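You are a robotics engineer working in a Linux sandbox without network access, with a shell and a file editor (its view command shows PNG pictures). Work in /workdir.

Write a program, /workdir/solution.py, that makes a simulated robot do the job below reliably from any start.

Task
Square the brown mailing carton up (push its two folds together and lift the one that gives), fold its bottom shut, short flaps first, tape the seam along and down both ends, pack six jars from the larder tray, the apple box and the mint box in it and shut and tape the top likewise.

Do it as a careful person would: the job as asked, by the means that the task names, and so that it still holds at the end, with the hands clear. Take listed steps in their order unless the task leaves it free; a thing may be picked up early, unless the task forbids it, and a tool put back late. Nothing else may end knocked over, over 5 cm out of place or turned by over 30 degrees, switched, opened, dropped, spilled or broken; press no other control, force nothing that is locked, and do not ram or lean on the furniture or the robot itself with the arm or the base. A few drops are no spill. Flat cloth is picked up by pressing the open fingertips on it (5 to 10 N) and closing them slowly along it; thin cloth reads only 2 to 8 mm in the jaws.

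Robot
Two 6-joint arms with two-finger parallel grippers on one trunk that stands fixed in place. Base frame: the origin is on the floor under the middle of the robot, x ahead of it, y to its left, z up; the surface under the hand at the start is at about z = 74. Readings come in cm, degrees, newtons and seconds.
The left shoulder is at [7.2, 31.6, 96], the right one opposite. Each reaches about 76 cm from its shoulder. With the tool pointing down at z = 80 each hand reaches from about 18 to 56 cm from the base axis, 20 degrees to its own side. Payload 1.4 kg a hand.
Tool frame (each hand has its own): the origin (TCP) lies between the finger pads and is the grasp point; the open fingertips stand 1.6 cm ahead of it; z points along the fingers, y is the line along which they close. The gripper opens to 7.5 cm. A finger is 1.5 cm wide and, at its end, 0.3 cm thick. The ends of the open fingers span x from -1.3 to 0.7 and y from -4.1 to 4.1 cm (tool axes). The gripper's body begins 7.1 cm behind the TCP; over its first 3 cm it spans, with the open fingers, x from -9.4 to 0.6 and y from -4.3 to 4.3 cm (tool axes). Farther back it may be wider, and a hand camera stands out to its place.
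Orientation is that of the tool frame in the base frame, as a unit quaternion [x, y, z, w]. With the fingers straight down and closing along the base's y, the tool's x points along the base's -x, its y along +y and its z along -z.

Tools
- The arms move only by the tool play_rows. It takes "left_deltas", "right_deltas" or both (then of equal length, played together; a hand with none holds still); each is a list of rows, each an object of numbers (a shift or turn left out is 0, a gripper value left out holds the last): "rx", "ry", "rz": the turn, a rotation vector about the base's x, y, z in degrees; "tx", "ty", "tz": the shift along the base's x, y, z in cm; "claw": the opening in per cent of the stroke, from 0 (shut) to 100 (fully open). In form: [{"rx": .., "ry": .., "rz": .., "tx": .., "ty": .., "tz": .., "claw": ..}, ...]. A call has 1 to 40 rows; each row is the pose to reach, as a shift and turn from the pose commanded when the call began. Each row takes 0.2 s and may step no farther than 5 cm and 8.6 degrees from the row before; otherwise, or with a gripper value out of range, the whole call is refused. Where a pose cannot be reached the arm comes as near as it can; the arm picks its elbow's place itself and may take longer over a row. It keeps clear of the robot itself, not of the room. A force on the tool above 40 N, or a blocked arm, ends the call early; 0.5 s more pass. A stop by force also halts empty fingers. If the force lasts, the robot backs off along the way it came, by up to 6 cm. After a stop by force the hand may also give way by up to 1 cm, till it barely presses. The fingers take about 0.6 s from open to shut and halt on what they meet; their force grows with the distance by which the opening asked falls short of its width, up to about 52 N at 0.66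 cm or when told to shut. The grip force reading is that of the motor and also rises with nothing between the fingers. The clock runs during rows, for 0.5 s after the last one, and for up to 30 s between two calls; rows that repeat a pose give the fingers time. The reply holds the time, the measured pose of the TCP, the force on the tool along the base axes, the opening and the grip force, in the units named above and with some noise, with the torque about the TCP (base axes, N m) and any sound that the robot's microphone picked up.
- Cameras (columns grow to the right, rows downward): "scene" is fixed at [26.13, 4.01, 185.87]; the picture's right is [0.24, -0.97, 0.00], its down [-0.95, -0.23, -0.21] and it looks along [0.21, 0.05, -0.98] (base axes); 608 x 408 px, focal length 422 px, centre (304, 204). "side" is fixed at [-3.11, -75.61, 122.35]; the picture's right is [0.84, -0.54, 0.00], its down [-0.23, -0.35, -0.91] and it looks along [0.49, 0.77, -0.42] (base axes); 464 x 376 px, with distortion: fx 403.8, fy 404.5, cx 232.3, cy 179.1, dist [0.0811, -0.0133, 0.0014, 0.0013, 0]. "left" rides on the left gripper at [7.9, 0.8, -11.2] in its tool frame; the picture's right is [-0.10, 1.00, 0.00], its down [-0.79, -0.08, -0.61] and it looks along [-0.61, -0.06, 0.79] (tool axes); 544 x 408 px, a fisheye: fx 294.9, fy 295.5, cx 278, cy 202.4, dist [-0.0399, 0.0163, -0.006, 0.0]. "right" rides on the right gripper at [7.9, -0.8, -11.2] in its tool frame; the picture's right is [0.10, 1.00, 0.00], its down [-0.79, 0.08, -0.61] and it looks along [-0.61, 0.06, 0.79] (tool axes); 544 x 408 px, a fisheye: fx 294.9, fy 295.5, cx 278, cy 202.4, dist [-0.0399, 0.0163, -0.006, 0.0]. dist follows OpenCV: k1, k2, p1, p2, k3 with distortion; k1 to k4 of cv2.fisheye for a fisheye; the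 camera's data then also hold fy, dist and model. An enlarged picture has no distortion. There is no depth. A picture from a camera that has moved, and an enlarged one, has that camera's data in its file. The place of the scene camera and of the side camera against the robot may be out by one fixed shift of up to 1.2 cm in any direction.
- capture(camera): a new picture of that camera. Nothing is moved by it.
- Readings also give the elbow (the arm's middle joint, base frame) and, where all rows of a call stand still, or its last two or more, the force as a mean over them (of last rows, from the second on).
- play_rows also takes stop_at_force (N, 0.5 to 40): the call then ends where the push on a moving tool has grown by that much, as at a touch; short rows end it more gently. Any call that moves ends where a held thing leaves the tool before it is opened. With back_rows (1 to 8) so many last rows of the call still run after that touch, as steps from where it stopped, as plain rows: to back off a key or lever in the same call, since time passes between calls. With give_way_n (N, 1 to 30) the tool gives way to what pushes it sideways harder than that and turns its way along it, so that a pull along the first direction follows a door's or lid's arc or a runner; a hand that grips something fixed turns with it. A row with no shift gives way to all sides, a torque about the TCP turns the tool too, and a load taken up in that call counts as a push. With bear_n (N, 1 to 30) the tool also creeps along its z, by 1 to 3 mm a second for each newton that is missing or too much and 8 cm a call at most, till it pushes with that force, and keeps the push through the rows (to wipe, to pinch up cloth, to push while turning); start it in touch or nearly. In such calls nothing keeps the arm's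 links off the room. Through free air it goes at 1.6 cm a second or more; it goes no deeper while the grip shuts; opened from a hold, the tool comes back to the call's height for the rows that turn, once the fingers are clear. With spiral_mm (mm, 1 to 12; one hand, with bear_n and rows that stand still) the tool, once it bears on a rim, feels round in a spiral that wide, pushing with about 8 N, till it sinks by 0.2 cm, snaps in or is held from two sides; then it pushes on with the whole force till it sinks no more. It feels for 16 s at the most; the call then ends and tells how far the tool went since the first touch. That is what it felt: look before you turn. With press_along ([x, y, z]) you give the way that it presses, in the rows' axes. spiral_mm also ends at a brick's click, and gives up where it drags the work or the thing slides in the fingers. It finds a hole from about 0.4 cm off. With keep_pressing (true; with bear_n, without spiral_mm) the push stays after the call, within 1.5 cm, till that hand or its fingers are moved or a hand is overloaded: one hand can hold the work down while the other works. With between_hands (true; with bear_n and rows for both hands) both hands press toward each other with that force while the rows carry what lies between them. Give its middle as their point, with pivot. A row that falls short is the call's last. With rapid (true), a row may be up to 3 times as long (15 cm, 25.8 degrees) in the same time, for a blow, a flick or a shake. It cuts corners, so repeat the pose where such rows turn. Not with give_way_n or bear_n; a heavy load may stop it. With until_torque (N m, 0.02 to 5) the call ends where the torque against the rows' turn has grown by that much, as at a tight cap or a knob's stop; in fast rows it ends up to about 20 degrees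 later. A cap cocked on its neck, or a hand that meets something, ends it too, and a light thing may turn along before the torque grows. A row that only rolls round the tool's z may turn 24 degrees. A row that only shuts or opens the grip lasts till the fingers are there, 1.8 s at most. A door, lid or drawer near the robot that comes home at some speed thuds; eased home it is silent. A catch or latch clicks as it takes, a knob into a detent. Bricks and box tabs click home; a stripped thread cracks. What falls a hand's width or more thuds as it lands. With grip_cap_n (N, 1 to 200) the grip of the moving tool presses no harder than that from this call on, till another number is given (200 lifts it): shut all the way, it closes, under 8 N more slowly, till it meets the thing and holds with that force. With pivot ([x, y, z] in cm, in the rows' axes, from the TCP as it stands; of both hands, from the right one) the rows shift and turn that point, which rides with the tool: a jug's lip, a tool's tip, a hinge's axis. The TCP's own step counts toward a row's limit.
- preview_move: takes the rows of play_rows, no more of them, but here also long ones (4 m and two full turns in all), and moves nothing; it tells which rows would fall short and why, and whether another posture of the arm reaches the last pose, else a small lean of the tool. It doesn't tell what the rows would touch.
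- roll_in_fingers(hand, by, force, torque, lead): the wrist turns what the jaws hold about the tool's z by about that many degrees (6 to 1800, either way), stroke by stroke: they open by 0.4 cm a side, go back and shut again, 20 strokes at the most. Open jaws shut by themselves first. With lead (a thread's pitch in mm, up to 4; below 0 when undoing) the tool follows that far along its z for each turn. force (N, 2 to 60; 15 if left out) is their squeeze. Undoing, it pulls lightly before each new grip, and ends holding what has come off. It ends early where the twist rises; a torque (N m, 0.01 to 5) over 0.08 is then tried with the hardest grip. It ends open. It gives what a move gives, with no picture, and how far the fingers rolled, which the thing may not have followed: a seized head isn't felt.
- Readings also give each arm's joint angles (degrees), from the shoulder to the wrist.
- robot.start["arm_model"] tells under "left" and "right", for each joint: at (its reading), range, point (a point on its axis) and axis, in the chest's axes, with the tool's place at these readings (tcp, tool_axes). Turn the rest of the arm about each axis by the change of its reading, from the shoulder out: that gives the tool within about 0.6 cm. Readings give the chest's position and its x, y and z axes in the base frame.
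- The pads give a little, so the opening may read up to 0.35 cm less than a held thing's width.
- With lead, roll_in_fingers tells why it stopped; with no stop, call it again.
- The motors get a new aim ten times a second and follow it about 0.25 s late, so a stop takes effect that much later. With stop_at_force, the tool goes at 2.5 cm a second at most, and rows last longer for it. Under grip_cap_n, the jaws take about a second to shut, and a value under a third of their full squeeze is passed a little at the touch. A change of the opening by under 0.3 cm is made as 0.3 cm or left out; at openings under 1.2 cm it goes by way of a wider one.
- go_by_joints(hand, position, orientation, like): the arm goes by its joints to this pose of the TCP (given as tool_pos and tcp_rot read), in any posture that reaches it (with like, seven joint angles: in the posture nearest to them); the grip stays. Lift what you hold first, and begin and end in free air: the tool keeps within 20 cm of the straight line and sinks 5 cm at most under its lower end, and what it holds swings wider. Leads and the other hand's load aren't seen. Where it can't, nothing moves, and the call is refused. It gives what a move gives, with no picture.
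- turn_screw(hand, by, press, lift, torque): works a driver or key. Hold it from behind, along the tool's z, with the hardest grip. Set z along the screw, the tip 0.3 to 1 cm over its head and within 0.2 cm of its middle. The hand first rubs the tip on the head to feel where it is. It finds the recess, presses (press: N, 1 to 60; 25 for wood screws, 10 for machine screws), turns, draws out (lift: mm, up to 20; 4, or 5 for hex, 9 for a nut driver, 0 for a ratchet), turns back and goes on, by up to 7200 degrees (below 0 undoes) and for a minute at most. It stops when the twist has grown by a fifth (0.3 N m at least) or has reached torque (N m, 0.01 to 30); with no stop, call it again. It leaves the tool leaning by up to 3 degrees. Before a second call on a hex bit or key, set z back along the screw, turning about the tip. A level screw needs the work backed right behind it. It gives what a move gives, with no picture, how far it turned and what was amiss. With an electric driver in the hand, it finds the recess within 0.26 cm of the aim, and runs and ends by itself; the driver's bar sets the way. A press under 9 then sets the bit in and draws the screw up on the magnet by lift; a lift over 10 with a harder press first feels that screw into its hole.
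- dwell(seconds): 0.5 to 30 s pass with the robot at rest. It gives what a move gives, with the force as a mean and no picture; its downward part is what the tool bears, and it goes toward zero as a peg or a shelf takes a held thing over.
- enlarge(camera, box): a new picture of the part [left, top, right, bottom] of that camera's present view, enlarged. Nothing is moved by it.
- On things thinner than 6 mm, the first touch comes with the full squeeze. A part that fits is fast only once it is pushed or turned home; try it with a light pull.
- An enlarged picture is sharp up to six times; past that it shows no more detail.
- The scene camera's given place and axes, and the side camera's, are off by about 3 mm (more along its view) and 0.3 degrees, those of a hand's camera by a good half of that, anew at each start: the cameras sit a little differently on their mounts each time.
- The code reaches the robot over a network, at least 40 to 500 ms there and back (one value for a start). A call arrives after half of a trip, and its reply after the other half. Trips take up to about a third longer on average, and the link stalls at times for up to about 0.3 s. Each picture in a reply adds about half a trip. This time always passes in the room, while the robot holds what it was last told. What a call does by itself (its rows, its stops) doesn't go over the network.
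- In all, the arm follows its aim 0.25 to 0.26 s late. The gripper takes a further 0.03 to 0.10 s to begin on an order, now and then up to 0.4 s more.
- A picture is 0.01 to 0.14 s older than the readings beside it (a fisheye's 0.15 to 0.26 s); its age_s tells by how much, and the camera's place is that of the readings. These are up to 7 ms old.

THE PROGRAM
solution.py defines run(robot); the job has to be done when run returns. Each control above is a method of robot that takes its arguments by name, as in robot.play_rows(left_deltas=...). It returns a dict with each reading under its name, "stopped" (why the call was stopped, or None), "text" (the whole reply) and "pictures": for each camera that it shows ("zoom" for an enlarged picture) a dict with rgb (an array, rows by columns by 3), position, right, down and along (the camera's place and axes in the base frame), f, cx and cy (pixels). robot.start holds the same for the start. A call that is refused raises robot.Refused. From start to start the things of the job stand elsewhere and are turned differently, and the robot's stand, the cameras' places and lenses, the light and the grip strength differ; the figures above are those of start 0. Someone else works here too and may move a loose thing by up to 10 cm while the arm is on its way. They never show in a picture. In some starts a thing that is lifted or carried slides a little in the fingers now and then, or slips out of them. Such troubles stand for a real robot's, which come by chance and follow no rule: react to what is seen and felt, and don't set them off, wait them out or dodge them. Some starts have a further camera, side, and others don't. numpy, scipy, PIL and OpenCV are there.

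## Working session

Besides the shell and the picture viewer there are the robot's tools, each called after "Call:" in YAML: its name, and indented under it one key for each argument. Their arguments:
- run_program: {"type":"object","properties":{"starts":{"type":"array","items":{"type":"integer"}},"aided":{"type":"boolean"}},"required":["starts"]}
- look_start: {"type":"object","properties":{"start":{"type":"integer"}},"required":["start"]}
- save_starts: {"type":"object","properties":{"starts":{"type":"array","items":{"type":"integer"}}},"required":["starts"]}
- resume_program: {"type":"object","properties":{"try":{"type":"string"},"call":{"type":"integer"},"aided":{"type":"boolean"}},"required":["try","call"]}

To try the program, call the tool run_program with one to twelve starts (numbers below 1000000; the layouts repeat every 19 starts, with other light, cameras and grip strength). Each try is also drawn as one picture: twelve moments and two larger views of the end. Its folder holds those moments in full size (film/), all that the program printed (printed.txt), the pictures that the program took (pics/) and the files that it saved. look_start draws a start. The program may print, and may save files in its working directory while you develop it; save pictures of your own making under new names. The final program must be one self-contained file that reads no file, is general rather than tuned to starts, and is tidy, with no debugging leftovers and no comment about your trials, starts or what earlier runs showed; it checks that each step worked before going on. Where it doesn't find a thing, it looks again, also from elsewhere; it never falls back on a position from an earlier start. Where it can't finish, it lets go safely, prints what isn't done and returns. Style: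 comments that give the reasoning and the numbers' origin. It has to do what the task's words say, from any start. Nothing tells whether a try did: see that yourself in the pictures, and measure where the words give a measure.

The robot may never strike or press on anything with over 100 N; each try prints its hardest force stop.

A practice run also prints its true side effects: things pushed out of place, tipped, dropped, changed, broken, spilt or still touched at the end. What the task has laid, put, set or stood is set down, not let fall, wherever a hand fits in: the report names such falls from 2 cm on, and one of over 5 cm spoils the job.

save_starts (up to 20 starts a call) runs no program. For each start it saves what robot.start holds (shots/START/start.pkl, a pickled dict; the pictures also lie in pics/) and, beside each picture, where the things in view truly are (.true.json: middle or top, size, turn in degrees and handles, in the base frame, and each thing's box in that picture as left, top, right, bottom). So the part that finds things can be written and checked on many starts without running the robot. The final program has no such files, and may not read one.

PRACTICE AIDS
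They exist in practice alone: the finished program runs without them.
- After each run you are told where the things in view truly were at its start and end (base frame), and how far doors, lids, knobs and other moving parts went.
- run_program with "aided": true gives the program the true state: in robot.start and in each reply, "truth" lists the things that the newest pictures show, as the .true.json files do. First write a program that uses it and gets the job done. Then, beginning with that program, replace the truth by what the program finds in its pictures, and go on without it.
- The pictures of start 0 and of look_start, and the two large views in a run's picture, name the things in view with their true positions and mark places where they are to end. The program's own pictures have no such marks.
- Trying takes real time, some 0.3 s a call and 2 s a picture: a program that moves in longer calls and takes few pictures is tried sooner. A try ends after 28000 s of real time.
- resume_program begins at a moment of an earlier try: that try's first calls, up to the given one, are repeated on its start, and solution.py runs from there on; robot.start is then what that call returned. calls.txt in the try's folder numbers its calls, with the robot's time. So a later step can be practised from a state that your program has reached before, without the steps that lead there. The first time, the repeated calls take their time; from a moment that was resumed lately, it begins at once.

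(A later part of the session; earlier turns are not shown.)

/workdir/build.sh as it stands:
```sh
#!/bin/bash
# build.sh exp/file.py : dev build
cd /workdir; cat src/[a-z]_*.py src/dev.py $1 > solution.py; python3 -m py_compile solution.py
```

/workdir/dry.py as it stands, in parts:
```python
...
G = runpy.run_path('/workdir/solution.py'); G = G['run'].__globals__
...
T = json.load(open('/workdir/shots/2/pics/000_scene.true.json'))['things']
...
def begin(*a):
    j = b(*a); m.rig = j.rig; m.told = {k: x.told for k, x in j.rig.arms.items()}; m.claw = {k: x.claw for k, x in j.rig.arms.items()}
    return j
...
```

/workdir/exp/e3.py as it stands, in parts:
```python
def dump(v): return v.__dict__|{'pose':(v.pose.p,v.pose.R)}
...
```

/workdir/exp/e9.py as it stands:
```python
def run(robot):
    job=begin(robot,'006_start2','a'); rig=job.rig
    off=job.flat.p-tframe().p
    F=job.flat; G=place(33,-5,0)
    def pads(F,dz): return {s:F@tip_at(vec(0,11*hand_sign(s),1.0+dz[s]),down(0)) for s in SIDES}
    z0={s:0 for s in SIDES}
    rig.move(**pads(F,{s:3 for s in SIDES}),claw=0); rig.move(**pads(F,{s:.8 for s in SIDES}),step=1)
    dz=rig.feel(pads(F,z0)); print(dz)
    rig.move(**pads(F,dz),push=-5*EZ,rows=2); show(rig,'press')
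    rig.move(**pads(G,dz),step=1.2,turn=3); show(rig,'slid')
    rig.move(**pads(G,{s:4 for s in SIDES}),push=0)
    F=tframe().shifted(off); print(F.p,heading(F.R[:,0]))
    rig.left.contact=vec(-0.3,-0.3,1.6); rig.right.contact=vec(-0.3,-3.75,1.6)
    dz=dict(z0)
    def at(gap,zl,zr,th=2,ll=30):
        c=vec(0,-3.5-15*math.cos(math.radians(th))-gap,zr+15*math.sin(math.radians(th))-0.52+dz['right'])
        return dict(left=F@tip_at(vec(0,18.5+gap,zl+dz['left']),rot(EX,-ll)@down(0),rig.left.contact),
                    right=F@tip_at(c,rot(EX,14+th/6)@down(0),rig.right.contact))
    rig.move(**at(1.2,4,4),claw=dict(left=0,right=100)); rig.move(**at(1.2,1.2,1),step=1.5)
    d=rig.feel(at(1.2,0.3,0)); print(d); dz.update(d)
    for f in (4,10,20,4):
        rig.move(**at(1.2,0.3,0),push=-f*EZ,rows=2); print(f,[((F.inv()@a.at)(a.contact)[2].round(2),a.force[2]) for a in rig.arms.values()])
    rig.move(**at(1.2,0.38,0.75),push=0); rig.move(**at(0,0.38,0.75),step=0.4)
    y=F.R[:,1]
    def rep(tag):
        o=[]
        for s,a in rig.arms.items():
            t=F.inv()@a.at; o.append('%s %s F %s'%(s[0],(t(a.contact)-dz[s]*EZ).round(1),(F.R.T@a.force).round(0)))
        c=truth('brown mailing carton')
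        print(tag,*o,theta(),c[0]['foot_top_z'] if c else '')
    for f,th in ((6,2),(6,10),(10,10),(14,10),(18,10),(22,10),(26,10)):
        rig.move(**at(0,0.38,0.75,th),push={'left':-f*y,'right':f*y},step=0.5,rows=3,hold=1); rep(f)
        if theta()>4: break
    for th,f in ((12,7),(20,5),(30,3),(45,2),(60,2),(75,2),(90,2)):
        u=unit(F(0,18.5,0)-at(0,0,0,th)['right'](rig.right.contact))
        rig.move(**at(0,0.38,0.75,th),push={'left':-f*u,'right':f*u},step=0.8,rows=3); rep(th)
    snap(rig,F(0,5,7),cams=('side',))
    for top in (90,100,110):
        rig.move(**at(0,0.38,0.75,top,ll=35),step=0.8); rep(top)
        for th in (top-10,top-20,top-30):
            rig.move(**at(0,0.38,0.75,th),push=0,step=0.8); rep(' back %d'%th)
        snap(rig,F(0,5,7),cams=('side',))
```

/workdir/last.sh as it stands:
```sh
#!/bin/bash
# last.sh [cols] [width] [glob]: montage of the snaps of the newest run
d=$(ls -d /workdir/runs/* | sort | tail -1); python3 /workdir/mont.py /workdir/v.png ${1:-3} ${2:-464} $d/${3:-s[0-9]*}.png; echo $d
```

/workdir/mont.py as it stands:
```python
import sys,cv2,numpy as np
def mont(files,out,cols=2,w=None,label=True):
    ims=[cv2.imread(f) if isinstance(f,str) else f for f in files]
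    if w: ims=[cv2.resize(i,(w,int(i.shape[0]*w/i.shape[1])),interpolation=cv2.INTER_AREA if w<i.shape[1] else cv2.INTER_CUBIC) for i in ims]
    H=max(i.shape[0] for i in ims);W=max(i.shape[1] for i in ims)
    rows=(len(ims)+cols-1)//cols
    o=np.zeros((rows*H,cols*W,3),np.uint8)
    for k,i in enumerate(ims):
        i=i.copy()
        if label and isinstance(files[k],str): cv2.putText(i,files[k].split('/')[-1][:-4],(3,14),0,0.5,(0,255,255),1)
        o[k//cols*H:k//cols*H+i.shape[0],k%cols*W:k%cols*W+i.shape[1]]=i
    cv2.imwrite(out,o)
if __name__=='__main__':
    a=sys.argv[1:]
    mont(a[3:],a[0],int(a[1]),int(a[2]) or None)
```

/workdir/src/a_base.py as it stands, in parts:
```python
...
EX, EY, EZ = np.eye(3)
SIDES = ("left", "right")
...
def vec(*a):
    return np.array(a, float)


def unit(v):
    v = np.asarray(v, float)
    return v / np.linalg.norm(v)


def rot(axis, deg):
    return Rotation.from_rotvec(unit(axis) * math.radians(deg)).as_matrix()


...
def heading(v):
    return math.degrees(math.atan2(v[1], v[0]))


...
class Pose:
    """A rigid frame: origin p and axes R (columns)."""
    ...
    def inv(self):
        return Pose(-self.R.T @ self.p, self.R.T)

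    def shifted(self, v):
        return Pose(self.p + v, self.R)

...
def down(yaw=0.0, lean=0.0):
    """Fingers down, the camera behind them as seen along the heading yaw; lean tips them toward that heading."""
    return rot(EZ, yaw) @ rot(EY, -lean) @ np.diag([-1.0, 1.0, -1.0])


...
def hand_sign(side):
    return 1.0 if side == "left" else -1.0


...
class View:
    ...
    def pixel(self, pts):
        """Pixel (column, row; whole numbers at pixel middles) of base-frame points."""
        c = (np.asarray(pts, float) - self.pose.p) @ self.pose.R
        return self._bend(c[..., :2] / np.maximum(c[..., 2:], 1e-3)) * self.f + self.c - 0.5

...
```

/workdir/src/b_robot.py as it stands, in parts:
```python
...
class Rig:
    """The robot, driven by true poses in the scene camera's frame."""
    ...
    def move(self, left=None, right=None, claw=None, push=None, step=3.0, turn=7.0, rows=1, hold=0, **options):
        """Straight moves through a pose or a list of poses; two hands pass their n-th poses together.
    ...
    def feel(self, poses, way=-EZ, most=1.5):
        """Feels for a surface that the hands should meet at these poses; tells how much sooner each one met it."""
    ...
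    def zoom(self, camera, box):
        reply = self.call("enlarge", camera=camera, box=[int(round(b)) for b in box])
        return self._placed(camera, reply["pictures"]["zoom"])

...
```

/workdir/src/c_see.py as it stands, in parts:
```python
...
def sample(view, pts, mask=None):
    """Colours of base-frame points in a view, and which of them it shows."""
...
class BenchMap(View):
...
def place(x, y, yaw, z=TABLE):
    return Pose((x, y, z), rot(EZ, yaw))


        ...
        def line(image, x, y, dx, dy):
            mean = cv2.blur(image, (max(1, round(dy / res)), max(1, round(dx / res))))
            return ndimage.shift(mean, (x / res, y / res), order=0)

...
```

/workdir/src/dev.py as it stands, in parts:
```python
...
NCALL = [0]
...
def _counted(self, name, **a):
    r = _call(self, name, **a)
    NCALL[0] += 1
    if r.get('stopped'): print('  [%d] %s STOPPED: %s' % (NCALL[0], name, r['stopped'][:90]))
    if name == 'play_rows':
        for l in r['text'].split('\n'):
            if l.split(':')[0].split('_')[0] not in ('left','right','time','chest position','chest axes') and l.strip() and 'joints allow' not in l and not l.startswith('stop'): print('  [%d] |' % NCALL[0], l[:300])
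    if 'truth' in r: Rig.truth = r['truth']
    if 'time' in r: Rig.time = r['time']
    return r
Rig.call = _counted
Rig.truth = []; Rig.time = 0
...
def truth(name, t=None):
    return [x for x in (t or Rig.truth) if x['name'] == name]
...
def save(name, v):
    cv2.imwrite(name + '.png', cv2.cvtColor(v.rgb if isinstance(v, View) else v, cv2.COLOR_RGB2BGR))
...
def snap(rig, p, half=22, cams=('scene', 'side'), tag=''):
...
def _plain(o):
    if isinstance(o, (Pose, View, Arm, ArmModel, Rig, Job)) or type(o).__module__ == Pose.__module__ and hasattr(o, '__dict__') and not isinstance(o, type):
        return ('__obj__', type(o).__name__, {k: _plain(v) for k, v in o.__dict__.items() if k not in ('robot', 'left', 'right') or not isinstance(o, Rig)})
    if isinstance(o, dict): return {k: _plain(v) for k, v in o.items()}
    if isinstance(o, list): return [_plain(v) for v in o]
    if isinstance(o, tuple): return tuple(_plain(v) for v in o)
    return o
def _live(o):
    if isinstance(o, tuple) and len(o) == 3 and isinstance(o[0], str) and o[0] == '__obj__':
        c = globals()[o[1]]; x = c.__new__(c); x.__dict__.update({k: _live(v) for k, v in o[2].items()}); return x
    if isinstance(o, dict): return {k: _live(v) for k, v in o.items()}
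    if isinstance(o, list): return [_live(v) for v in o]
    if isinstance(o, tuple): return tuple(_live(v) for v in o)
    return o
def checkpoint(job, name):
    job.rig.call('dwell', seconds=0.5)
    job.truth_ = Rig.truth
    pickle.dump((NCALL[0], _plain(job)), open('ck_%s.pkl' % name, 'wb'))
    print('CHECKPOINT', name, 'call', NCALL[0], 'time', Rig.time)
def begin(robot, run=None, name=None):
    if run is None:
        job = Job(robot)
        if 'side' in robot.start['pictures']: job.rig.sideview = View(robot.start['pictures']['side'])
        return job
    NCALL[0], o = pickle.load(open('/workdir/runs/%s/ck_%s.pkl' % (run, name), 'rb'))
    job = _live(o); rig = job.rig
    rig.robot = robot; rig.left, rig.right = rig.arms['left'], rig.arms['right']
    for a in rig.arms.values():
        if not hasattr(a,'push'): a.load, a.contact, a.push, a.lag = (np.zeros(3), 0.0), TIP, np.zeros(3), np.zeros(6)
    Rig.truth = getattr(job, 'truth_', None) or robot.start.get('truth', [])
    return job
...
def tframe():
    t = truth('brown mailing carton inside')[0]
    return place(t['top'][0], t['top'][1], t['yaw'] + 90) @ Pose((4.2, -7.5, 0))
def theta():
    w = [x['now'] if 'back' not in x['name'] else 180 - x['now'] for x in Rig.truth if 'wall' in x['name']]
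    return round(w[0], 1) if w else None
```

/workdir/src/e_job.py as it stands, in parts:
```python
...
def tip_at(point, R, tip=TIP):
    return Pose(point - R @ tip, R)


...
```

Call:
resume_program:
  try: "006_start2"
  call: 34
  aided: true

```text
start 2: the program ran to its end; ended at 137 s after 47 calls; force stops 0; side effects: none; picture: runs/013_start2/film.png
truly, at the start (base frame, cm): brown mailing carton middle [42.4, 0.3, 74.2], turned -110.0 degrees; jar middle [57.4, 30.7, 77.7], turned -90.0 degrees; brown mailing carton inside top [38.4, 1.7, 81.8], turned -110.0 degrees; jar middle [57.4, 22.3, 77.7], turned -81.0 degrees; jar middle [49.5, 30.7, 77.7], turned -81.0 degrees; jar middle [49.5, 22.3, 77.7], turned -99.0 degrees; jar middle [41.6, 30.7, 77.7], turned -99.0 degrees; jar middle [41.6, 22.3, 77.7], turned -90.0 degrees; apple box middle [43.8, -51.8, 77.6], turned -102.0 degrees; mint box middle [56.1, -49.3, 77.6], turned -58.0 degrees; brown mailing carton back bottom flap middle [29.1, -10.8, 75.1], turned to 0.0 degrees (shut 90.0, open 0.0); brown mailing carton back wall middle [37.1, -13.8, 75.1], turned to 178.0 degrees (shut 90.0, open 0.0); brown mailing carton right bottom flap middle [28.2, -14.2, 74.4], turned to -0.0 degrees (shut 90.0, open 0.0); brown mailing carton right wall middle [35.9, -17.1, 74.4], turned to 2.0 degrees (shut 90.0, open 0.0); brown mailing carton back top flap middle [45.2, -16.8, 75.1], turned to 0.0 degrees (shut 90.0, open 0.0); brown mailing carton right top flap middle [43.6, -19.9, 74.4], turned to -0.0 degrees (shut 90.0, open 0.0)
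truly, at the end (base frame, cm): brown mailing carton middle [34.4, 4.4, 74.2], turned -91.0 degrees; jar middle [57.5, 30.7, 77.7], turned -90.0 degrees; brown mailing carton inside top [30.2, 4.5, 81.8], turned -91.0 degrees; jar middle [57.5, 22.3, 77.7], turned -81.0 degrees; jar middle [49.6, 30.7, 77.7], turned -81.0 degrees; jar middle [49.6, 22.3, 77.7], turned -99.0 degrees; jar middle [41.7, 30.7, 77.7], turned -99.0 degrees; jar middle [42.5, 23.4, 77.7], turned -97.0 degrees; apple box middle [43.8, -51.8, 77.6], turned -102.0 degrees; mint box middle [56.1, -49.3, 77.6], turned -58.0 degrees; brown mailing carton left wall middle [34.5, 7.9, 74.8], turned to 2.0 degrees (shut 90.0, open 0.0); brown mailing carton left bottom flap middle [26.3, 8.1, 74.8], turned to 0.0 degrees (shut 90.0, open 0.0); brown mailing carton left top flap middle [42.7, 7.8, 74.8], turned to 0.0 degrees (shut 90.0, open 0.0); brown mailing carton front bottom flap middle [25.8, 4.6, 74.2], turned to 0.1 degrees (shut 90.0, open 0.0); brown mailing carton front top flap middle [43.1, 4.2, 74.2], turned to 0.0 degrees (shut 90.0, open 0.0); brown mailing carton back wall middle [34.1, -10.6, 75.1], turned to 178.0 degrees (shut 90.0, open 0.0)
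truly, parts that move: brown mailing carton back bottom flap turns from 90 (shut) to 0 (open) degrees: 0 at the start, 0 to 0 on the way, 0 at the end; brown mailing carton back wall turns from 90 (shut) to 0 (open) degrees: 178 at the start, 178 to 178 on the way, 178 at the end; brown mailing carton right bottom flap turns from 90 (shut) to 0 (open) degrees: -0 at the start, -0 to -0 on the way, -0 at the end; brown mailing carton right wall turns from 90 (shut) to 0 (open) degrees: 2 at the start, 2 to 2 on the way, 2 at the end; brown mailing carton back top flap turns from 90 (shut) to 0 (open) degrees: 0 at the start, 0 to 0 on the way, 0 at the end; brown mailing carton right top flap turns from 90 (shut) to 0 (open) degrees: -0 at the start, -0 to -0 on the way, -0 at the end; brown mailing carton left wall turns from 90 (shut) to 0 (open) degrees: 2 at the start, 2 to 2 on the way, 2 at the end; brown mailing carton left bottom flap turns from 90 (shut) to 0 (open) degrees: 0 at the start, 0 to 0 on the way, 0 at the end
r [  0.5 -12.8   4.1] F [-1. -0.  0.] 2.0 [74.0, 74.3]
18 l [ 0.3 13.8  3.9] F [ 2.  1. -1.] r [  0.5 -11.3   4.6] F [-1. -0.  0.] 2.0 [74.0, 74.3]
22 l [ 0.3 12.9  4.9] F [-2. -0.  0.] r [ 0.5 -9.8  5.4] F [ 1. -0. -0.] 2.0 [74.0, 74.3]
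26 l [ 0.2 12.   5.9] F [-1. -0. -0.] r [ 0.5 -8.4  6.2] F [ 0. -0. -0.] 2.0 [74.0, 74.3]
12 l [ 0.2 16.4  1.8] F [ 2. -0. -1.] r [  0.3 -15.3   3.7] F [ 1.  1. -0.] 2.0 [74.0, 74.3]
20 l [ 0.1 16.9  1.5] F [ 3.  0. -1.] r [  0.3 -15.5   5.6] F [ 3.  0. -1.] 2.0 [74.0, 74.3]
30 l [ 0.  17.5  1. ] F [1. 0. 0.] r [  0.1 -15.4   7.8] F [-0. -1. -0.] 2.0 [74.0, 74.3]
45 l [-0.1 17.8  0.8] F [ 1. -1. -1.] r [  0.  -13.5  10.8] F [-0. -1. -0.] 2.0 [74.0, 74.3]
60 l [-0.  17.8  0.8] F [-0. -0. -0.] r [  0.2 -10.5  13.2] F [-0. -1. -1.] 2.0 [74.0, 74.3]
75 l [-0.  17.8  0.8] F [ 1. -0. -1.] r [ 0.2 -6.9 14.8] F [-1. -0. -1.] 2.0 [74.0, 74.3]
90 l [-0.1 17.8  0.8] F [ 1.  0. -0.] r [ 0.1 -3.2 15.3] F [-2. -1.  1.] 2.0 [74.0, 74.3]
[66] T : C [34.4, 4.4, 74.2] yaw -91 tilt 0; backW=178; frontB=0; frontT=0; leftB=0; leftT=0; leftW=2
90 l [ 0.  17.8  1. ] F [-2.  1.  5.] r [ 0.2 -3.  15.4] F [-1. -1.  0.] 2.0 [74.0, 74.3]
 back 80 l [-0.  18.5  0.3] F [ 3.  0. -2.] r [ 0. -6. 15.] F [ 1. -0. -1.] 2.0 [74.0, 74.3]
 back 70 l [-0.  18.6  0.3] F [ 1. -0. -1.] r [ 0.1 -8.5 14.3] F [ 0. -0. -1.] 2.0 [74.0, 74.3]
 back 60 l [-0.  18.6  0.3] F [1. 0. 0.] r [  0.1 -10.9  13.3] F [-1.  1.  1.] 2.0 [74.0, 74.3]
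[71] T : C [34.4, 4.4, 74.2] yaw -91 tilt 0; backW=178; frontB=0; frontT=0; leftB=0; leftT=0; leftW=2
100 l [ 0.  18.3  0.7] F [-2. -2.  7.] r [-0. -1. 15.] F [-1. -1. -1.] 2.0 [74.0, 74.3]
 back 90 l [-0.1 18.5  0.3] F [ 2. -1. -2.] r [-0.1 -3.4 15.1] F [0. 0. 0.] 2.0 [74.0, 74.3]
 back 80 l [-0.1 18.5  0.3] F [ 1. -1. -1.] r [ 0.1 -6.1 14.9] F [ 3.  2. -0.] 2.0 [74.0, 74.3]
 back 70 l [-0.1 18.5  0.3] F [ 1. -0.  0.] r [ 0.  -8.6 14.3] F [ 2.  1. -0.] 2.0 [74.0, 74.3]
[76] T : C [34.4, 4.4, 74.2] yaw -91 tilt 0; backW=178; frontB=0; frontT=0; leftB=0; leftT=0; leftW=2
110 l [ 0.1 18.3  0.7] F [-1. -1.  8.] r [-0.1  1.5 14.2] F [-1. -1.  0.] 2.0 [74.0, 74.3]
 back 100 l [-0.1 18.6  0.3] F [-1.  0. -0.] r [ 0.  -0.8 14.9] F [1. 0. 0.] 2.0 [74.0, 74.3]
 back 90 l [-0.  18.5  0.3] F [ 0.  0. -1.] r [-0.  -3.4 15.2] F [-1.  0. -0.] 2.0 [74.0, 74.3]
 back 80 l [-0.1 18.5  0.3] F [ 0.  0. -1.] r [ 0.  -6.2 14.9] F [1. 0. 0.] 2.0 [74.0, 74.3]
[81] T : C [34.4, 4.4, 74.2] yaw -91 tilt 0; backW=178; frontB=0; frontT=0; leftB=0; leftT=0; leftW=2
```

```bash
cd /workdir && cat $(ls -d runs/* | tail -1)/printed.txt | head -19; ./last.sh 2 464 's0[01]*'
```

```text
{'right': np.float64(0.03891930254846443), 'left': np.float64(-0.11174599013961029)}
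[40] press l aim [43.9  3.9 76.5] err [-0.05  0.11 -0.26] [-0. -0. -0.] F [ 2. -2.  6.] gap 0.0 q [34 62 59 58 89 21]
[40] press r aim [ 36.4 -16.7  76.6] err [0.07 0.1  0.22] [0.4 0.4 0.2] F [-0. -0. 12.] gap 0.0 q [ 19  32 115  29  89  40]
[41] slid l aim [32.7  6.  76.5] err [ 1.76 -0.1  -0.18] [-0.2 -4.1 -0.3] F [ 6. -1.  9.] gap 0.0 q [ 38  39 102  34  91  45]
[41] slid r aim [ 32.7 -16.   76.6] err [1.78 0.07 0.26] [-0.2 -4.   0.2] F [ 5. -1. 18.] gap 0.0 q [ 25  28 122  23  91  26]
[34.8 -5.1 74. ] -1.0
{'left': np.float64(1.276256454649669), 'right': np.float64(0.11785477691228152)}
4 [(np.float64(1.74), np.float64(7.8)), (np.float64(0.17), np.float64(7.3))]
10 [(np.float64(1.29), np.float64(18.3)), (np.float64(0.11), np.float64(14.6))]
20 [(np.float64(0.4), np.float64(27.8)), (np.float64(0.03), np.float64(24.1))]
4 [(np.float64(1.29), np.float64(7.9)), (np.float64(0.16), np.float64(5.9))]
6 l [ 0.1 16.9  1.4] F [-0.  0. -1.] r [  0.4 -16.2   1.1] F [-1.  0.  1.] 2.0 [74.0, 74.3]
6 l [ 0.1 16.9  1.4] F [ 0.  1. -0.] r [  0.2 -15.9   3.1] F [-0. -1. -1.] 2.0 [74.0, 74.3]
10 l [ 0.4 15.7  2.2] F [ 3. -1. -2.] r [  0.5 -14.3   3.6] F [-1. -0.  0.] 2.0 [74.0, 74.3]
14 l [ 0.2 14.8  3. ] F [-0.  1. -1.] r [  0.5 -12.8   4.1] F [-1. -0.  0.] 2.0 [74.0, 74.3]
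18 l [ 0.3 13.8  3.9] F [ 2.  1. -1.] r [  0.5 -11.3   4.6] F [-1. -0.  0.] 2.0 [74.0, 74.3]
22 l [ 0.3 12.9  4.9] F [-2. -0.  0.] r [ 0.5 -9.8  5.4] F [ 1. -0. -0.] 2.0 [74.0, 74.3]
26 l [ 0.2 12.   5.9] F [-1. -0. -0.] r [ 0.5 -8.4  6.2] F [ 0. -0. -0.] 2.0 [74.0, 74.3]
12 l [ 0.2 16.4  1.8] F [ 2. -0. -1.] r [  0.3 -15.3   3.7] F [ 1.  1. -0.] 2.0 [74.0, 74.3]
/workdir/runs/013_start2
```

View /workdir/runs/013_start2/film.png

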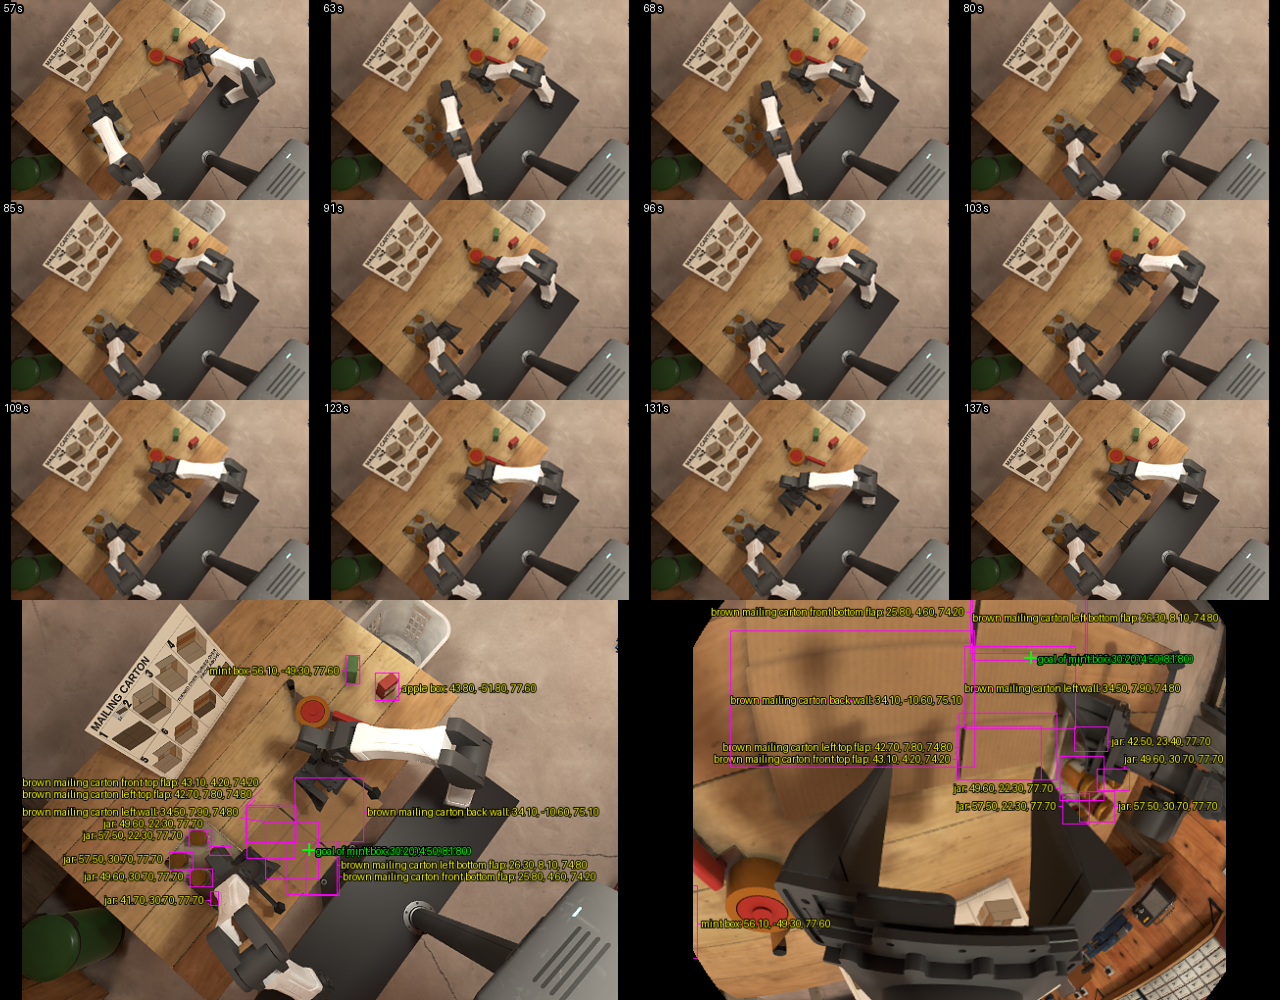

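```bash
cd /workdir && python3 - <<'EOF'
s=open('exp/e9.py').read()
s=s.replace("    F=job.flat; G=place(33,-5,0)\n","""    F=job.flat; G=place(30,-9,0)
    keep=rig.right.aim; shots=[]
    sv=rig.sideview
    P=vec(30,-35,97); az=heading(P-sv.pose.p)
    for yaw,claw in ((az-90,100),(az,100),(az,0),(az-90,0)):
        rig.move(right=Pose(P,down(yaw)),claw=claw,hold=3)
        c=sv.pixel(P+5*EZ); h=14*sv.f[0]/np.linalg.norm(sv.pose.p-P); H,W=sv.rgb.shape[:2]
        c=np.clip(c,[h*W/H,h],[W-h*W/H,H-h])
        v=rig.zoom('side',[c[0]-h*W/H,c[1]-h,c[0]+h*W/H,c[1]+h]); shots.append((v,rig.right.at,rig.right.gap))
    pickle.dump(_plain(shots),open('grip.pkl','wb'))
    rig.move(right=keep)
""")
s=s.replace("    for f in (4,10,20,4):\n        rig.move(**at(1.2,0.3,0),push=-f*EZ,rows=2); print(f,[((F.inv()@a.at)(a.contact)[2].round(2),a.force[2]) for a in rig.arms.values()])\n","")
s=s.replace("        if theta()>4: break\n","        if theta()>4: break\n    else: return\n")
open('exp/e9.py','w').write(s)
EOF
./build.sh exp/e9.py; python3 dry.py
```

```text
dry time 41
```

Call:
resume_program:
  try: "006_start2"
  call: 34
  aided: true

```text
start 2: the program ran to its end; ended at 146 s after 50 calls; force stops 0; side effects: pc carton right is still touched; pc carton back is still touched; picture: runs/014_start2/film.png
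truly, at the start (base frame, cm): brown mailing carton middle [42.4, 0.3, 74.2], turned -110.0 degrees; jar middle [57.4, 30.7, 77.7], turned -90.0 degrees; brown mailing carton inside top [38.4, 1.7, 81.8], turned -110.0 degrees; jar middle [57.4, 22.3, 77.7], turned -81.0 degrees; jar middle [49.5, 30.7, 77.7], turned -81.0 degrees; jar middle [49.5, 22.3, 77.7], turned -99.0 degrees; jar middle [41.6, 30.7, 77.7], turned -99.0 degrees; jar middle [41.6, 22.3, 77.7], turned -90.0 degrees; apple box middle [43.8, -51.8, 77.6], turned -102.0 degrees; mint box middle [56.1, -49.3, 77.6], turned -58.0 degrees; brown mailing carton back bottom flap middle [29.1, -10.8, 75.1], turned to 0.0 degrees (shut 90.0, open 0.0); brown mailing carton back wall middle [37.1, -13.8, 75.1], turned to 178.0 degrees (shut 90.0, open 0.0); brown mailing carton right bottom flap middle [28.2, -14.2, 74.4], turned to -0.0 degrees (shut 90.0, open 0.0); brown mailing carton right wall middle [35.9, -17.1, 74.4], turned to 2.0 degrees (shut 90.0, open 0.0); brown mailing carton back top flap middle [45.2, -16.8, 75.1], turned to 0.0 degrees (shut 90.0, open 0.0); brown mailing carton right top flap middle [43.6, -19.9, 74.4], turned to -0.0 degrees (shut 90.0, open 0.0)
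truly, at the end (base frame, cm): brown mailing carton middle [31.9, -1.9, 74.2], turned -91.0 degrees; jar middle [57.4, 30.7, 77.7], turned -90.0 degrees; brown mailing carton inside top [27.7, -1.8, 81.8], turned -91.0 degrees; jar middle [57.4, 22.3, 77.7], turned -81.0 degrees; jar middle [49.5, 30.7, 77.7], turned -81.0 degrees; jar middle [49.5, 22.3, 77.7], turned -99.0 degrees; jar middle [41.6, 30.7, 77.7], turned -99.0 degrees; jar middle [41.6, 22.3, 77.7], turned -90.0 degrees; apple box middle [43.8, -51.8, 77.6], turned -102.0 degrees; mint box middle [56.1, -49.3, 77.6], turned -58.0 degrees; brown mailing carton left wall middle [32.1, 8.8, 81.9], turned to 85.9 degrees (shut 90.0, open 0.0); brown mailing carton back wall middle [31.9, -2.9, 89.5], turned to 94.1 degrees (shut 90.0, open 0.0); brown mailing carton left bottom flap middle [23.8, 8.9, 81.9], turned to 0.0 degrees (shut 90.0, open 0.0); brown mailing carton right wall middle [31.8, -13.6, 81.8], turned to 85.9 degrees (shut 90.0, open 0.0); brown mailing carton left top flap middle [40.3, 8.6, 81.9], turned to 1.5 degrees (shut 90.0, open 0.0); brown mailing carton back bottom flap middle [23.3, -2.8, 89.5], turned to 0.0 degrees (shut 90.0, open 0.0)
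truly, parts that move: brown mailing carton back bottom flap turns from 90 (shut) to 0 (open) degrees: 0 at the start, 0 to 0 on the way, 0 at the end; brown mailing carton back wall turns from 90 (shut) to 0 (open) degrees: 178 at the start, 65.2 to 178 on the way, 94.1 at the end; brown mailing carton right bottom flap turns from 90 (shut) to 0 (open) degrees: -0 at the start, -0 to -0 on the way, -0 at the end; brown mailing carton right wall turns from 90 (shut) to 0 (open) degrees: 2 at the start, 2 to 114.8 on the way, 85.9 at the end; brown mailing carton back top flap turns from 90 (shut) to 0 (open) degrees: 0 at the start, 0 to 0 on the way, 0 at the end; brown mailing carton right top flap turns from 90 (shut) to 0 (open) degrees: -0 at the start, -0 to -0 on the way, -0 at the end; brown mailing carton left wall turns from 90 (shut) to 0 (open) degrees: 2 at the start, 2 to 114.8 on the way, 85.9 at the end; brown mailing carton left bottom flap turns from 90 (shut) to 0 (open) degrees: 0 at the start, 0 to 0 on the way, 0 at the end
.float64(-0.34623830960123314)}
6 l [ 0.  18.3  0.6] F [ 1.  8. -0.] r [ -0.1 -18.3   0.7] F [ 1. -7. -0.] 2.0 [74.0, 74.4]
6 l [ 0.  18.4  0.5] F [0. 6. 1.] r [  0.2 -18.2   2.8] F [ 0. -7. -1.] 2.0 [74.0, 75.5]
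10 l [ 0.1 18.3  0.6] F [-2. 11.  1.] r [  0.1 -18.2   2.8] F [ -1. -12.   1.] 9.7 [74.0, 74.4]
12 l [ 0.  18.3  0.5] F [-2.  9.  1.] r [  0.2 -18.1   3.2] F [-0. -8.  0.] 10.1 [74.0, 74.5]
20 l [ 0.2 18.3  0.5] F [ 0.  5. -0.] r [  0.1 -17.9   5.1] F [-0. -6.  0.] 9.7 [74.0, 75.7]
30 l [ 0.1 18.4  0.5] F [1. 4. 0.] r [  0.1 -17.4   7.5] F [ 1. -6.  1.] 9.6 [74.0, 77.1]
45 l [ 0.  18.8  0.3] F [-0.  5.  3.] r [  0.1 -16.1  10.6] F [ 2. -9.  1.] 12.5 [74.0, 78.6]
60 l [ 0.  18.8  0.3] F [0. 3. 2.] r [  0.2 -11.5  13. ] F [-0. -2.  0.] 54.6 [74.1, 74.7]
75 l [-0.1 18.6  0.3] F [-1.  3. -1.] r [ 0.2 -7.6 14.7] F [-3. -2. -0.] 72.9 [74.0, 74.5]
90 l [-0.  18.7  0.3] F [-0.  1. -1.] r [ 0.2 -3.3 15.4] F [-1. -2.  3.] 89.9 [74.0, 74.6]
[69] T : C [32.2, -0.3, 74.3] yaw -89 tilt 1; backB=0; backW=90; leftB=0; leftT=0; leftW=90; rightW=90
90 l [-0.  18.6  0.4] F [-0.  1.  0.] r [ 0.2 -3.3 15.4] F [ 0. -2.  2.] 90.2 [74.0, 74.7]
 back 80 l [-0.  18.6  0.4] F [ 0.  1. -0.] r [ 0.1 -6.1 15.1] F [ 2. -1.  3.] 79.4 [74.0, 74.5]
 back 70 l [-0.1 18.6  0.4] F [-0.  1.  0.] r [ 0.1 -8.8 14.3] F [ 1.  0. -0.] 68.5 [74.0, 74.5]
 back 60 l [-0.  18.6  0.4] F [1. 2. 0.] r [  0.  -11.1  13.2] F [-1. -0. -1.] 58.8 [74.0, 74.3]
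[74] T : C [32.2, -0.3, 74.2] yaw -89 tilt 0; backB=0; backW=121; leftB=0; leftT=0; leftW=59; rightW=59
100 l [-0.1 18.7  0.3] F [-1.  1.  3.] r [ 0.1 -0.7 15.3] F [-0. -2.  3.] 99.6 [74.0, 74.6]
 back 90 l [-0.  18.7  0.3] F [-1.  2.  2.] r [ 0.  -3.3 15.4] F [ 1. -0.  3.] 90.1 [74.0, 74.5]
 back 80 l [-0.  18.7  0.3] F [-0.  3.  2.] r [ 0.  -6.  15.1] F [3. 0. 2.] 79.2 [74.0, 74.4]
 back 70 l [-0.  18.7  0.3] F [1. 2. 2.] r [ 0.  -8.7 14.4] F [-1. -1. -1.] 68.7 [74.0, 74.3]
[79] T : C [32.1, -0.3, 74.2] yaw -89 tilt 0; backB=0; backW=112; leftB=0; leftT=1; leftW=68; rightW=68
110 l [-0.1 18.8  0.4] F [-2.  4.  4.] r [-0.4  1.1 14.3] F [-1. -4.  2.] 114.8 [74.0, 75.1]
 back 100 l [-0.  18.7  0.3] F [-0.  2.  2.] r [-0.  -0.9 15. ] F [1. 1. 1.] 105.0 [74.0, 74.3]
 back 90 l [-0.1 18.6  0.3] F [-1. -0.  0.] r [-0.2 -3.4 15.4] F [2. 1. 3.] 95.6 [74.0, 74.3]
 back 80 l [-0.1 18.6  0.3] F [0. 0. 1.] r [-0.2 -5.8 15.4] F [1. 0. 5.] 86.1 [74.0, 74.4]
[84] T : C [31.9, -1.9, 74.2] yaw -91 tilt 0; backB=0; backW=94; leftB=0; leftT=2; leftW=86; rightW=86
```

```bash
cd /workdir && cat > k.py <<'EOF'
exec(open('off.py').read())
class Job: pass
exec('def _live'+open('src/dev.py').read().split('def _live')[1].split('def checkpoint')[0])
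S=_live(pickle.load(open('runs/014_start2/grip.pkl','rb')))
ims=[]
for k,(v,at,gap) in enumerate(S):
    # rectify onto the tool's x-z or y-z plane
    a=0 if k in (0,3) else 1
    U,Z=np.meshgrid(np.arange(-12,12,.05),np.arange(-20,4,.05))
    P=np.zeros(U.shape+(3,)); P[...,a]=U; P[...,2]=Z
    im=sample(v,at(P))[0]; im=(255*(im/255)**.6).astype(np.uint8)
    for u in range(-12,13,2): cv2.line(im,(int((u+12)/.05),0),(int((u+12)/.05),480),(0,255,255) if u else (255,0,0),1)
    for z in range(-20,5,2): cv2.line(im,(0,int((z+20)/.05)),(480,int((z+20)/.05)),(0,255,255) if z else (255,0,0),1)
    im=(0.4*im+0.6*(255*(sample(v,at(P))[0]/255)**.6)).astype(np.uint8)
    ims.append(im); print(at.inv()(v.pose.p))
save('v2.png',np.hstack(ims))
EOF
python3 k.py; ./last.sh 4 464
```

```text
[ -0.18 -66.   -19.95]
[ 66.09  -0.09 -19.58]
[ 65.99   0.14 -19.64]
[  0.22 -65.95 -19.8 ]
/workdir/runs/014_start2
```

View /workdir/v2.png

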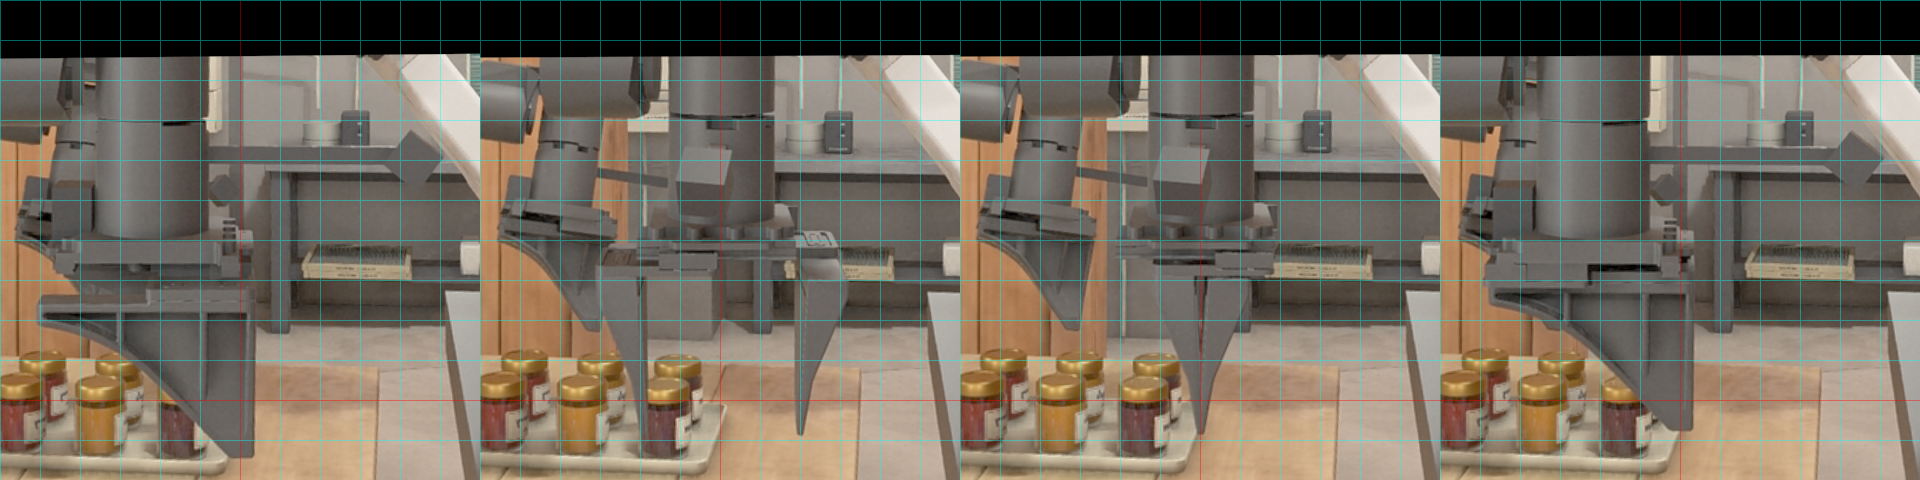

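View /workdir/v.png

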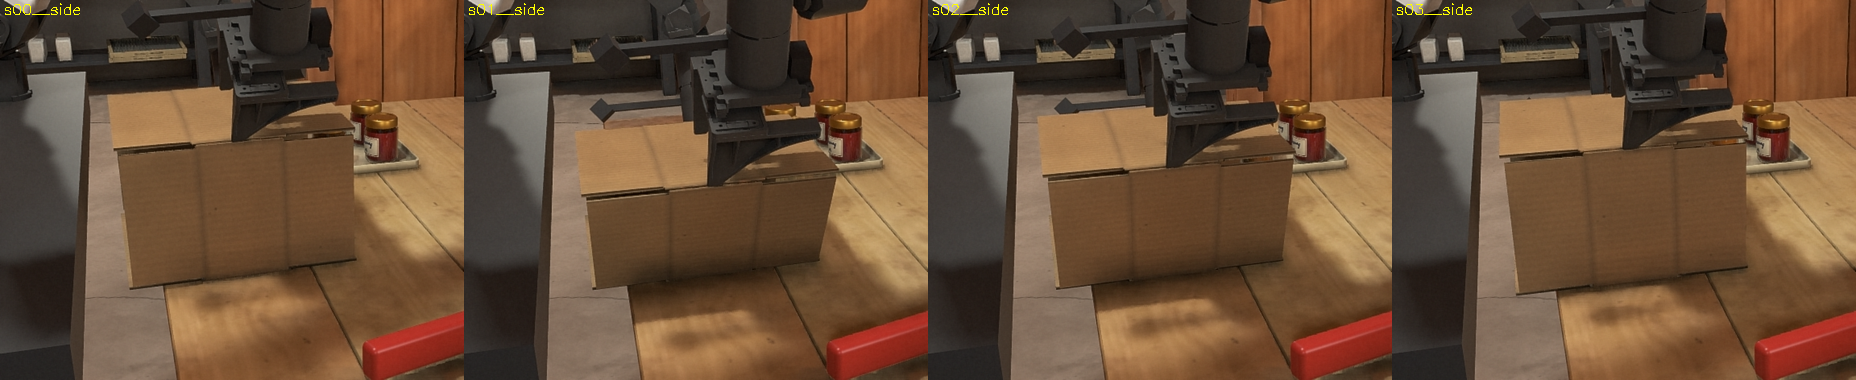

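```bash
cd /workdir
python3 - <<'EOF'
s=open('src/dev.py').read()
s=s.replace("""    if 'time' in r: Rig.time = r['time']
""","""    if 'time' in r: Rig.time = r['time']
    with open('states.pkl', 'ab') as f: pickle.dump((NCALL[0], _plain(self.arms), Rig.truth), f)
""")
s=s.replace("def begin(robot, run=None, name=None):","def begin(robot, run=None, name=None, at=None):")
s=s.replace("""    return job
def jacobian""","""    if at:
        with open('/workdir/runs/%s/states.pkl' % at[0], 'rb') as f:
            while NCALL[0] != at[1] or f.tell() == 0: NCALL[0], arms, Rig.truth = pickle.load(f)
        rig.arms = _live(arms); rig.left, rig.right = rig.arms['left'], rig.arms['right']
    return job
def jacobian""")
s+='''def tbox():
    """true frame of the carton: origin at the middle of the front wall's inner face; x to the top flaps, y to the left fold"""
    t = truth('brown mailing carton inside')[0]
    return place(t['top'][0], t['top'][1], t['yaw'] + 90) @ Pose((4.2, 0, 0))
'''
open('src/dev.py','w').write(s)
EOF
cat > exp/e10.py <<'EOF'
def run(robot):
    job=begin(robot,'006_start2','a'); rig=job.rig
    off=job.off=job.flat.p-tframe().p
    F=job.flat; G=place(33,-10,0)
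    def pads(F,dz): return {s:F@tip_at(vec(0,11*hand_sign(s),1.0+dz[s]),down(0)) for s in SIDES}
    z0={s:0 for s in SIDES}
    rig.move(**pads(F,{s:3 for s in SIDES}),claw=0); rig.move(**pads(F,{s:.8 for s in SIDES}),step=1)
    dz=rig.feel(pads(F,z0))
    rig.move(**pads(F,dz),push=-3*EZ,rows=2)
    rig.move(**pads(G,dz),push=-3*EZ+4*unit(G.p-F.p),step=1.2,turn=3)
    rig.move(**pads(G,dz),push=-3*EZ);rig.move(**pads(G,{s:4 for s in SIDES}),push=0)
    F=tframe().shifted(off); print(F.p,heading(F.R[:,0]))
    rig.left.contact=vec(-0.3,-0.3,1.6); rig.right.contact=vec(-0.3,-3.75,1.6)
    dz=dict(z0)
    def at(gap,zl,zr,th=2,ll=30):
        c=vec(-2,-3.5-15*math.cos(math.radians(th))-gap,zr+15*math.sin(math.radians(th))-0.52+dz['right'])
        return dict(left=F@tip_at(vec(-2,18.5+gap,zl+dz['left']),rot(EX,-ll)@down(0),rig.left.contact),
                    right=F@tip_at(c,rot(EX,14+th/6)@down(0),rig.right.contact))
    rig.move(**at(1.2,4,4),claw=dict(left=0,right=100)); rig.move(**at(1.2,1.2,1),step=1.5)
    d=rig.feel(at(1.2,0.3,0)); print(d); dz.update(d)
    rig.move(**at(1.2,0.33,0.75),push=0); rig.move(**at(0,0.33,0.75),step=0.4)
    y=F.R[:,1]
    def rep(tag):
        o=[]
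        for s,a in rig.arms.items():
            t=F.inv()@a.at; o.append('%s %s F %s'%(s[0],(t(a.contact)-dz[s]*EZ).round(1)[1:],(F.R.T@a.force).round(0)[1:]))
        c=truth('brown mailing carton')
        print(NCALL[0],tag,*o,theta(),c[0]['foot_top_z'][1] if c else '')
    for f,th in ((6,2),(6,10),(10,10),(14,10),(18,10),(22,10),(26,10)):
        rig.move(**at(0,0.33,0.75,th),push={'left':-f*y,'right':f*y},step=0.5,rows=3,hold=1); rep(f)
        if theta()>4: break
    else: return
    for th,f in ((16,11),(24,9),(35,6),(50,4),(70,3),(90,2)):
        u=unit(F(0,18.5,0)-at(0,0,0,th)['right'](rig.right.contact))
        rig.move(**at(0,0.33,0.75,th),push={'left':-f*u,'right':f*u},step=0.8,rows=3); rep(th)
    checkpoint(job,'b')
    for top in (90,115,135):
        ll=30 if top==90 else 45
        rig.move(**at(0,0.33,0.75,min(top,95),ll=ll),step=1.2); 
        if top>95: rig.move(right=[at(0,0.33,1.0,t)['right'] for t in np.arange(100,top+1,5)],step=1.2)
        rep(top); snap(rig,F(0,5,7),cams=('side',))
        th=top
        while theta()<th+12 and th>15:
            th-=15; rig.move(right=at(0,0.33,0.75,th)['right'],push=0,step=1.2); rep(' back %d'%th)
        F=tframe().shifted(off)
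        rig.move(**at(0,0.33,0.75,th,ll=30))
        rig.move(right=[at(0,0.33,0.75,t)['right'] for t in np.arange(th,91,5)] or rig.right.aim,step=1.2)
EOF
./build.sh exp/e10.py; python3 dry.py
```

```text
dry time 28
```

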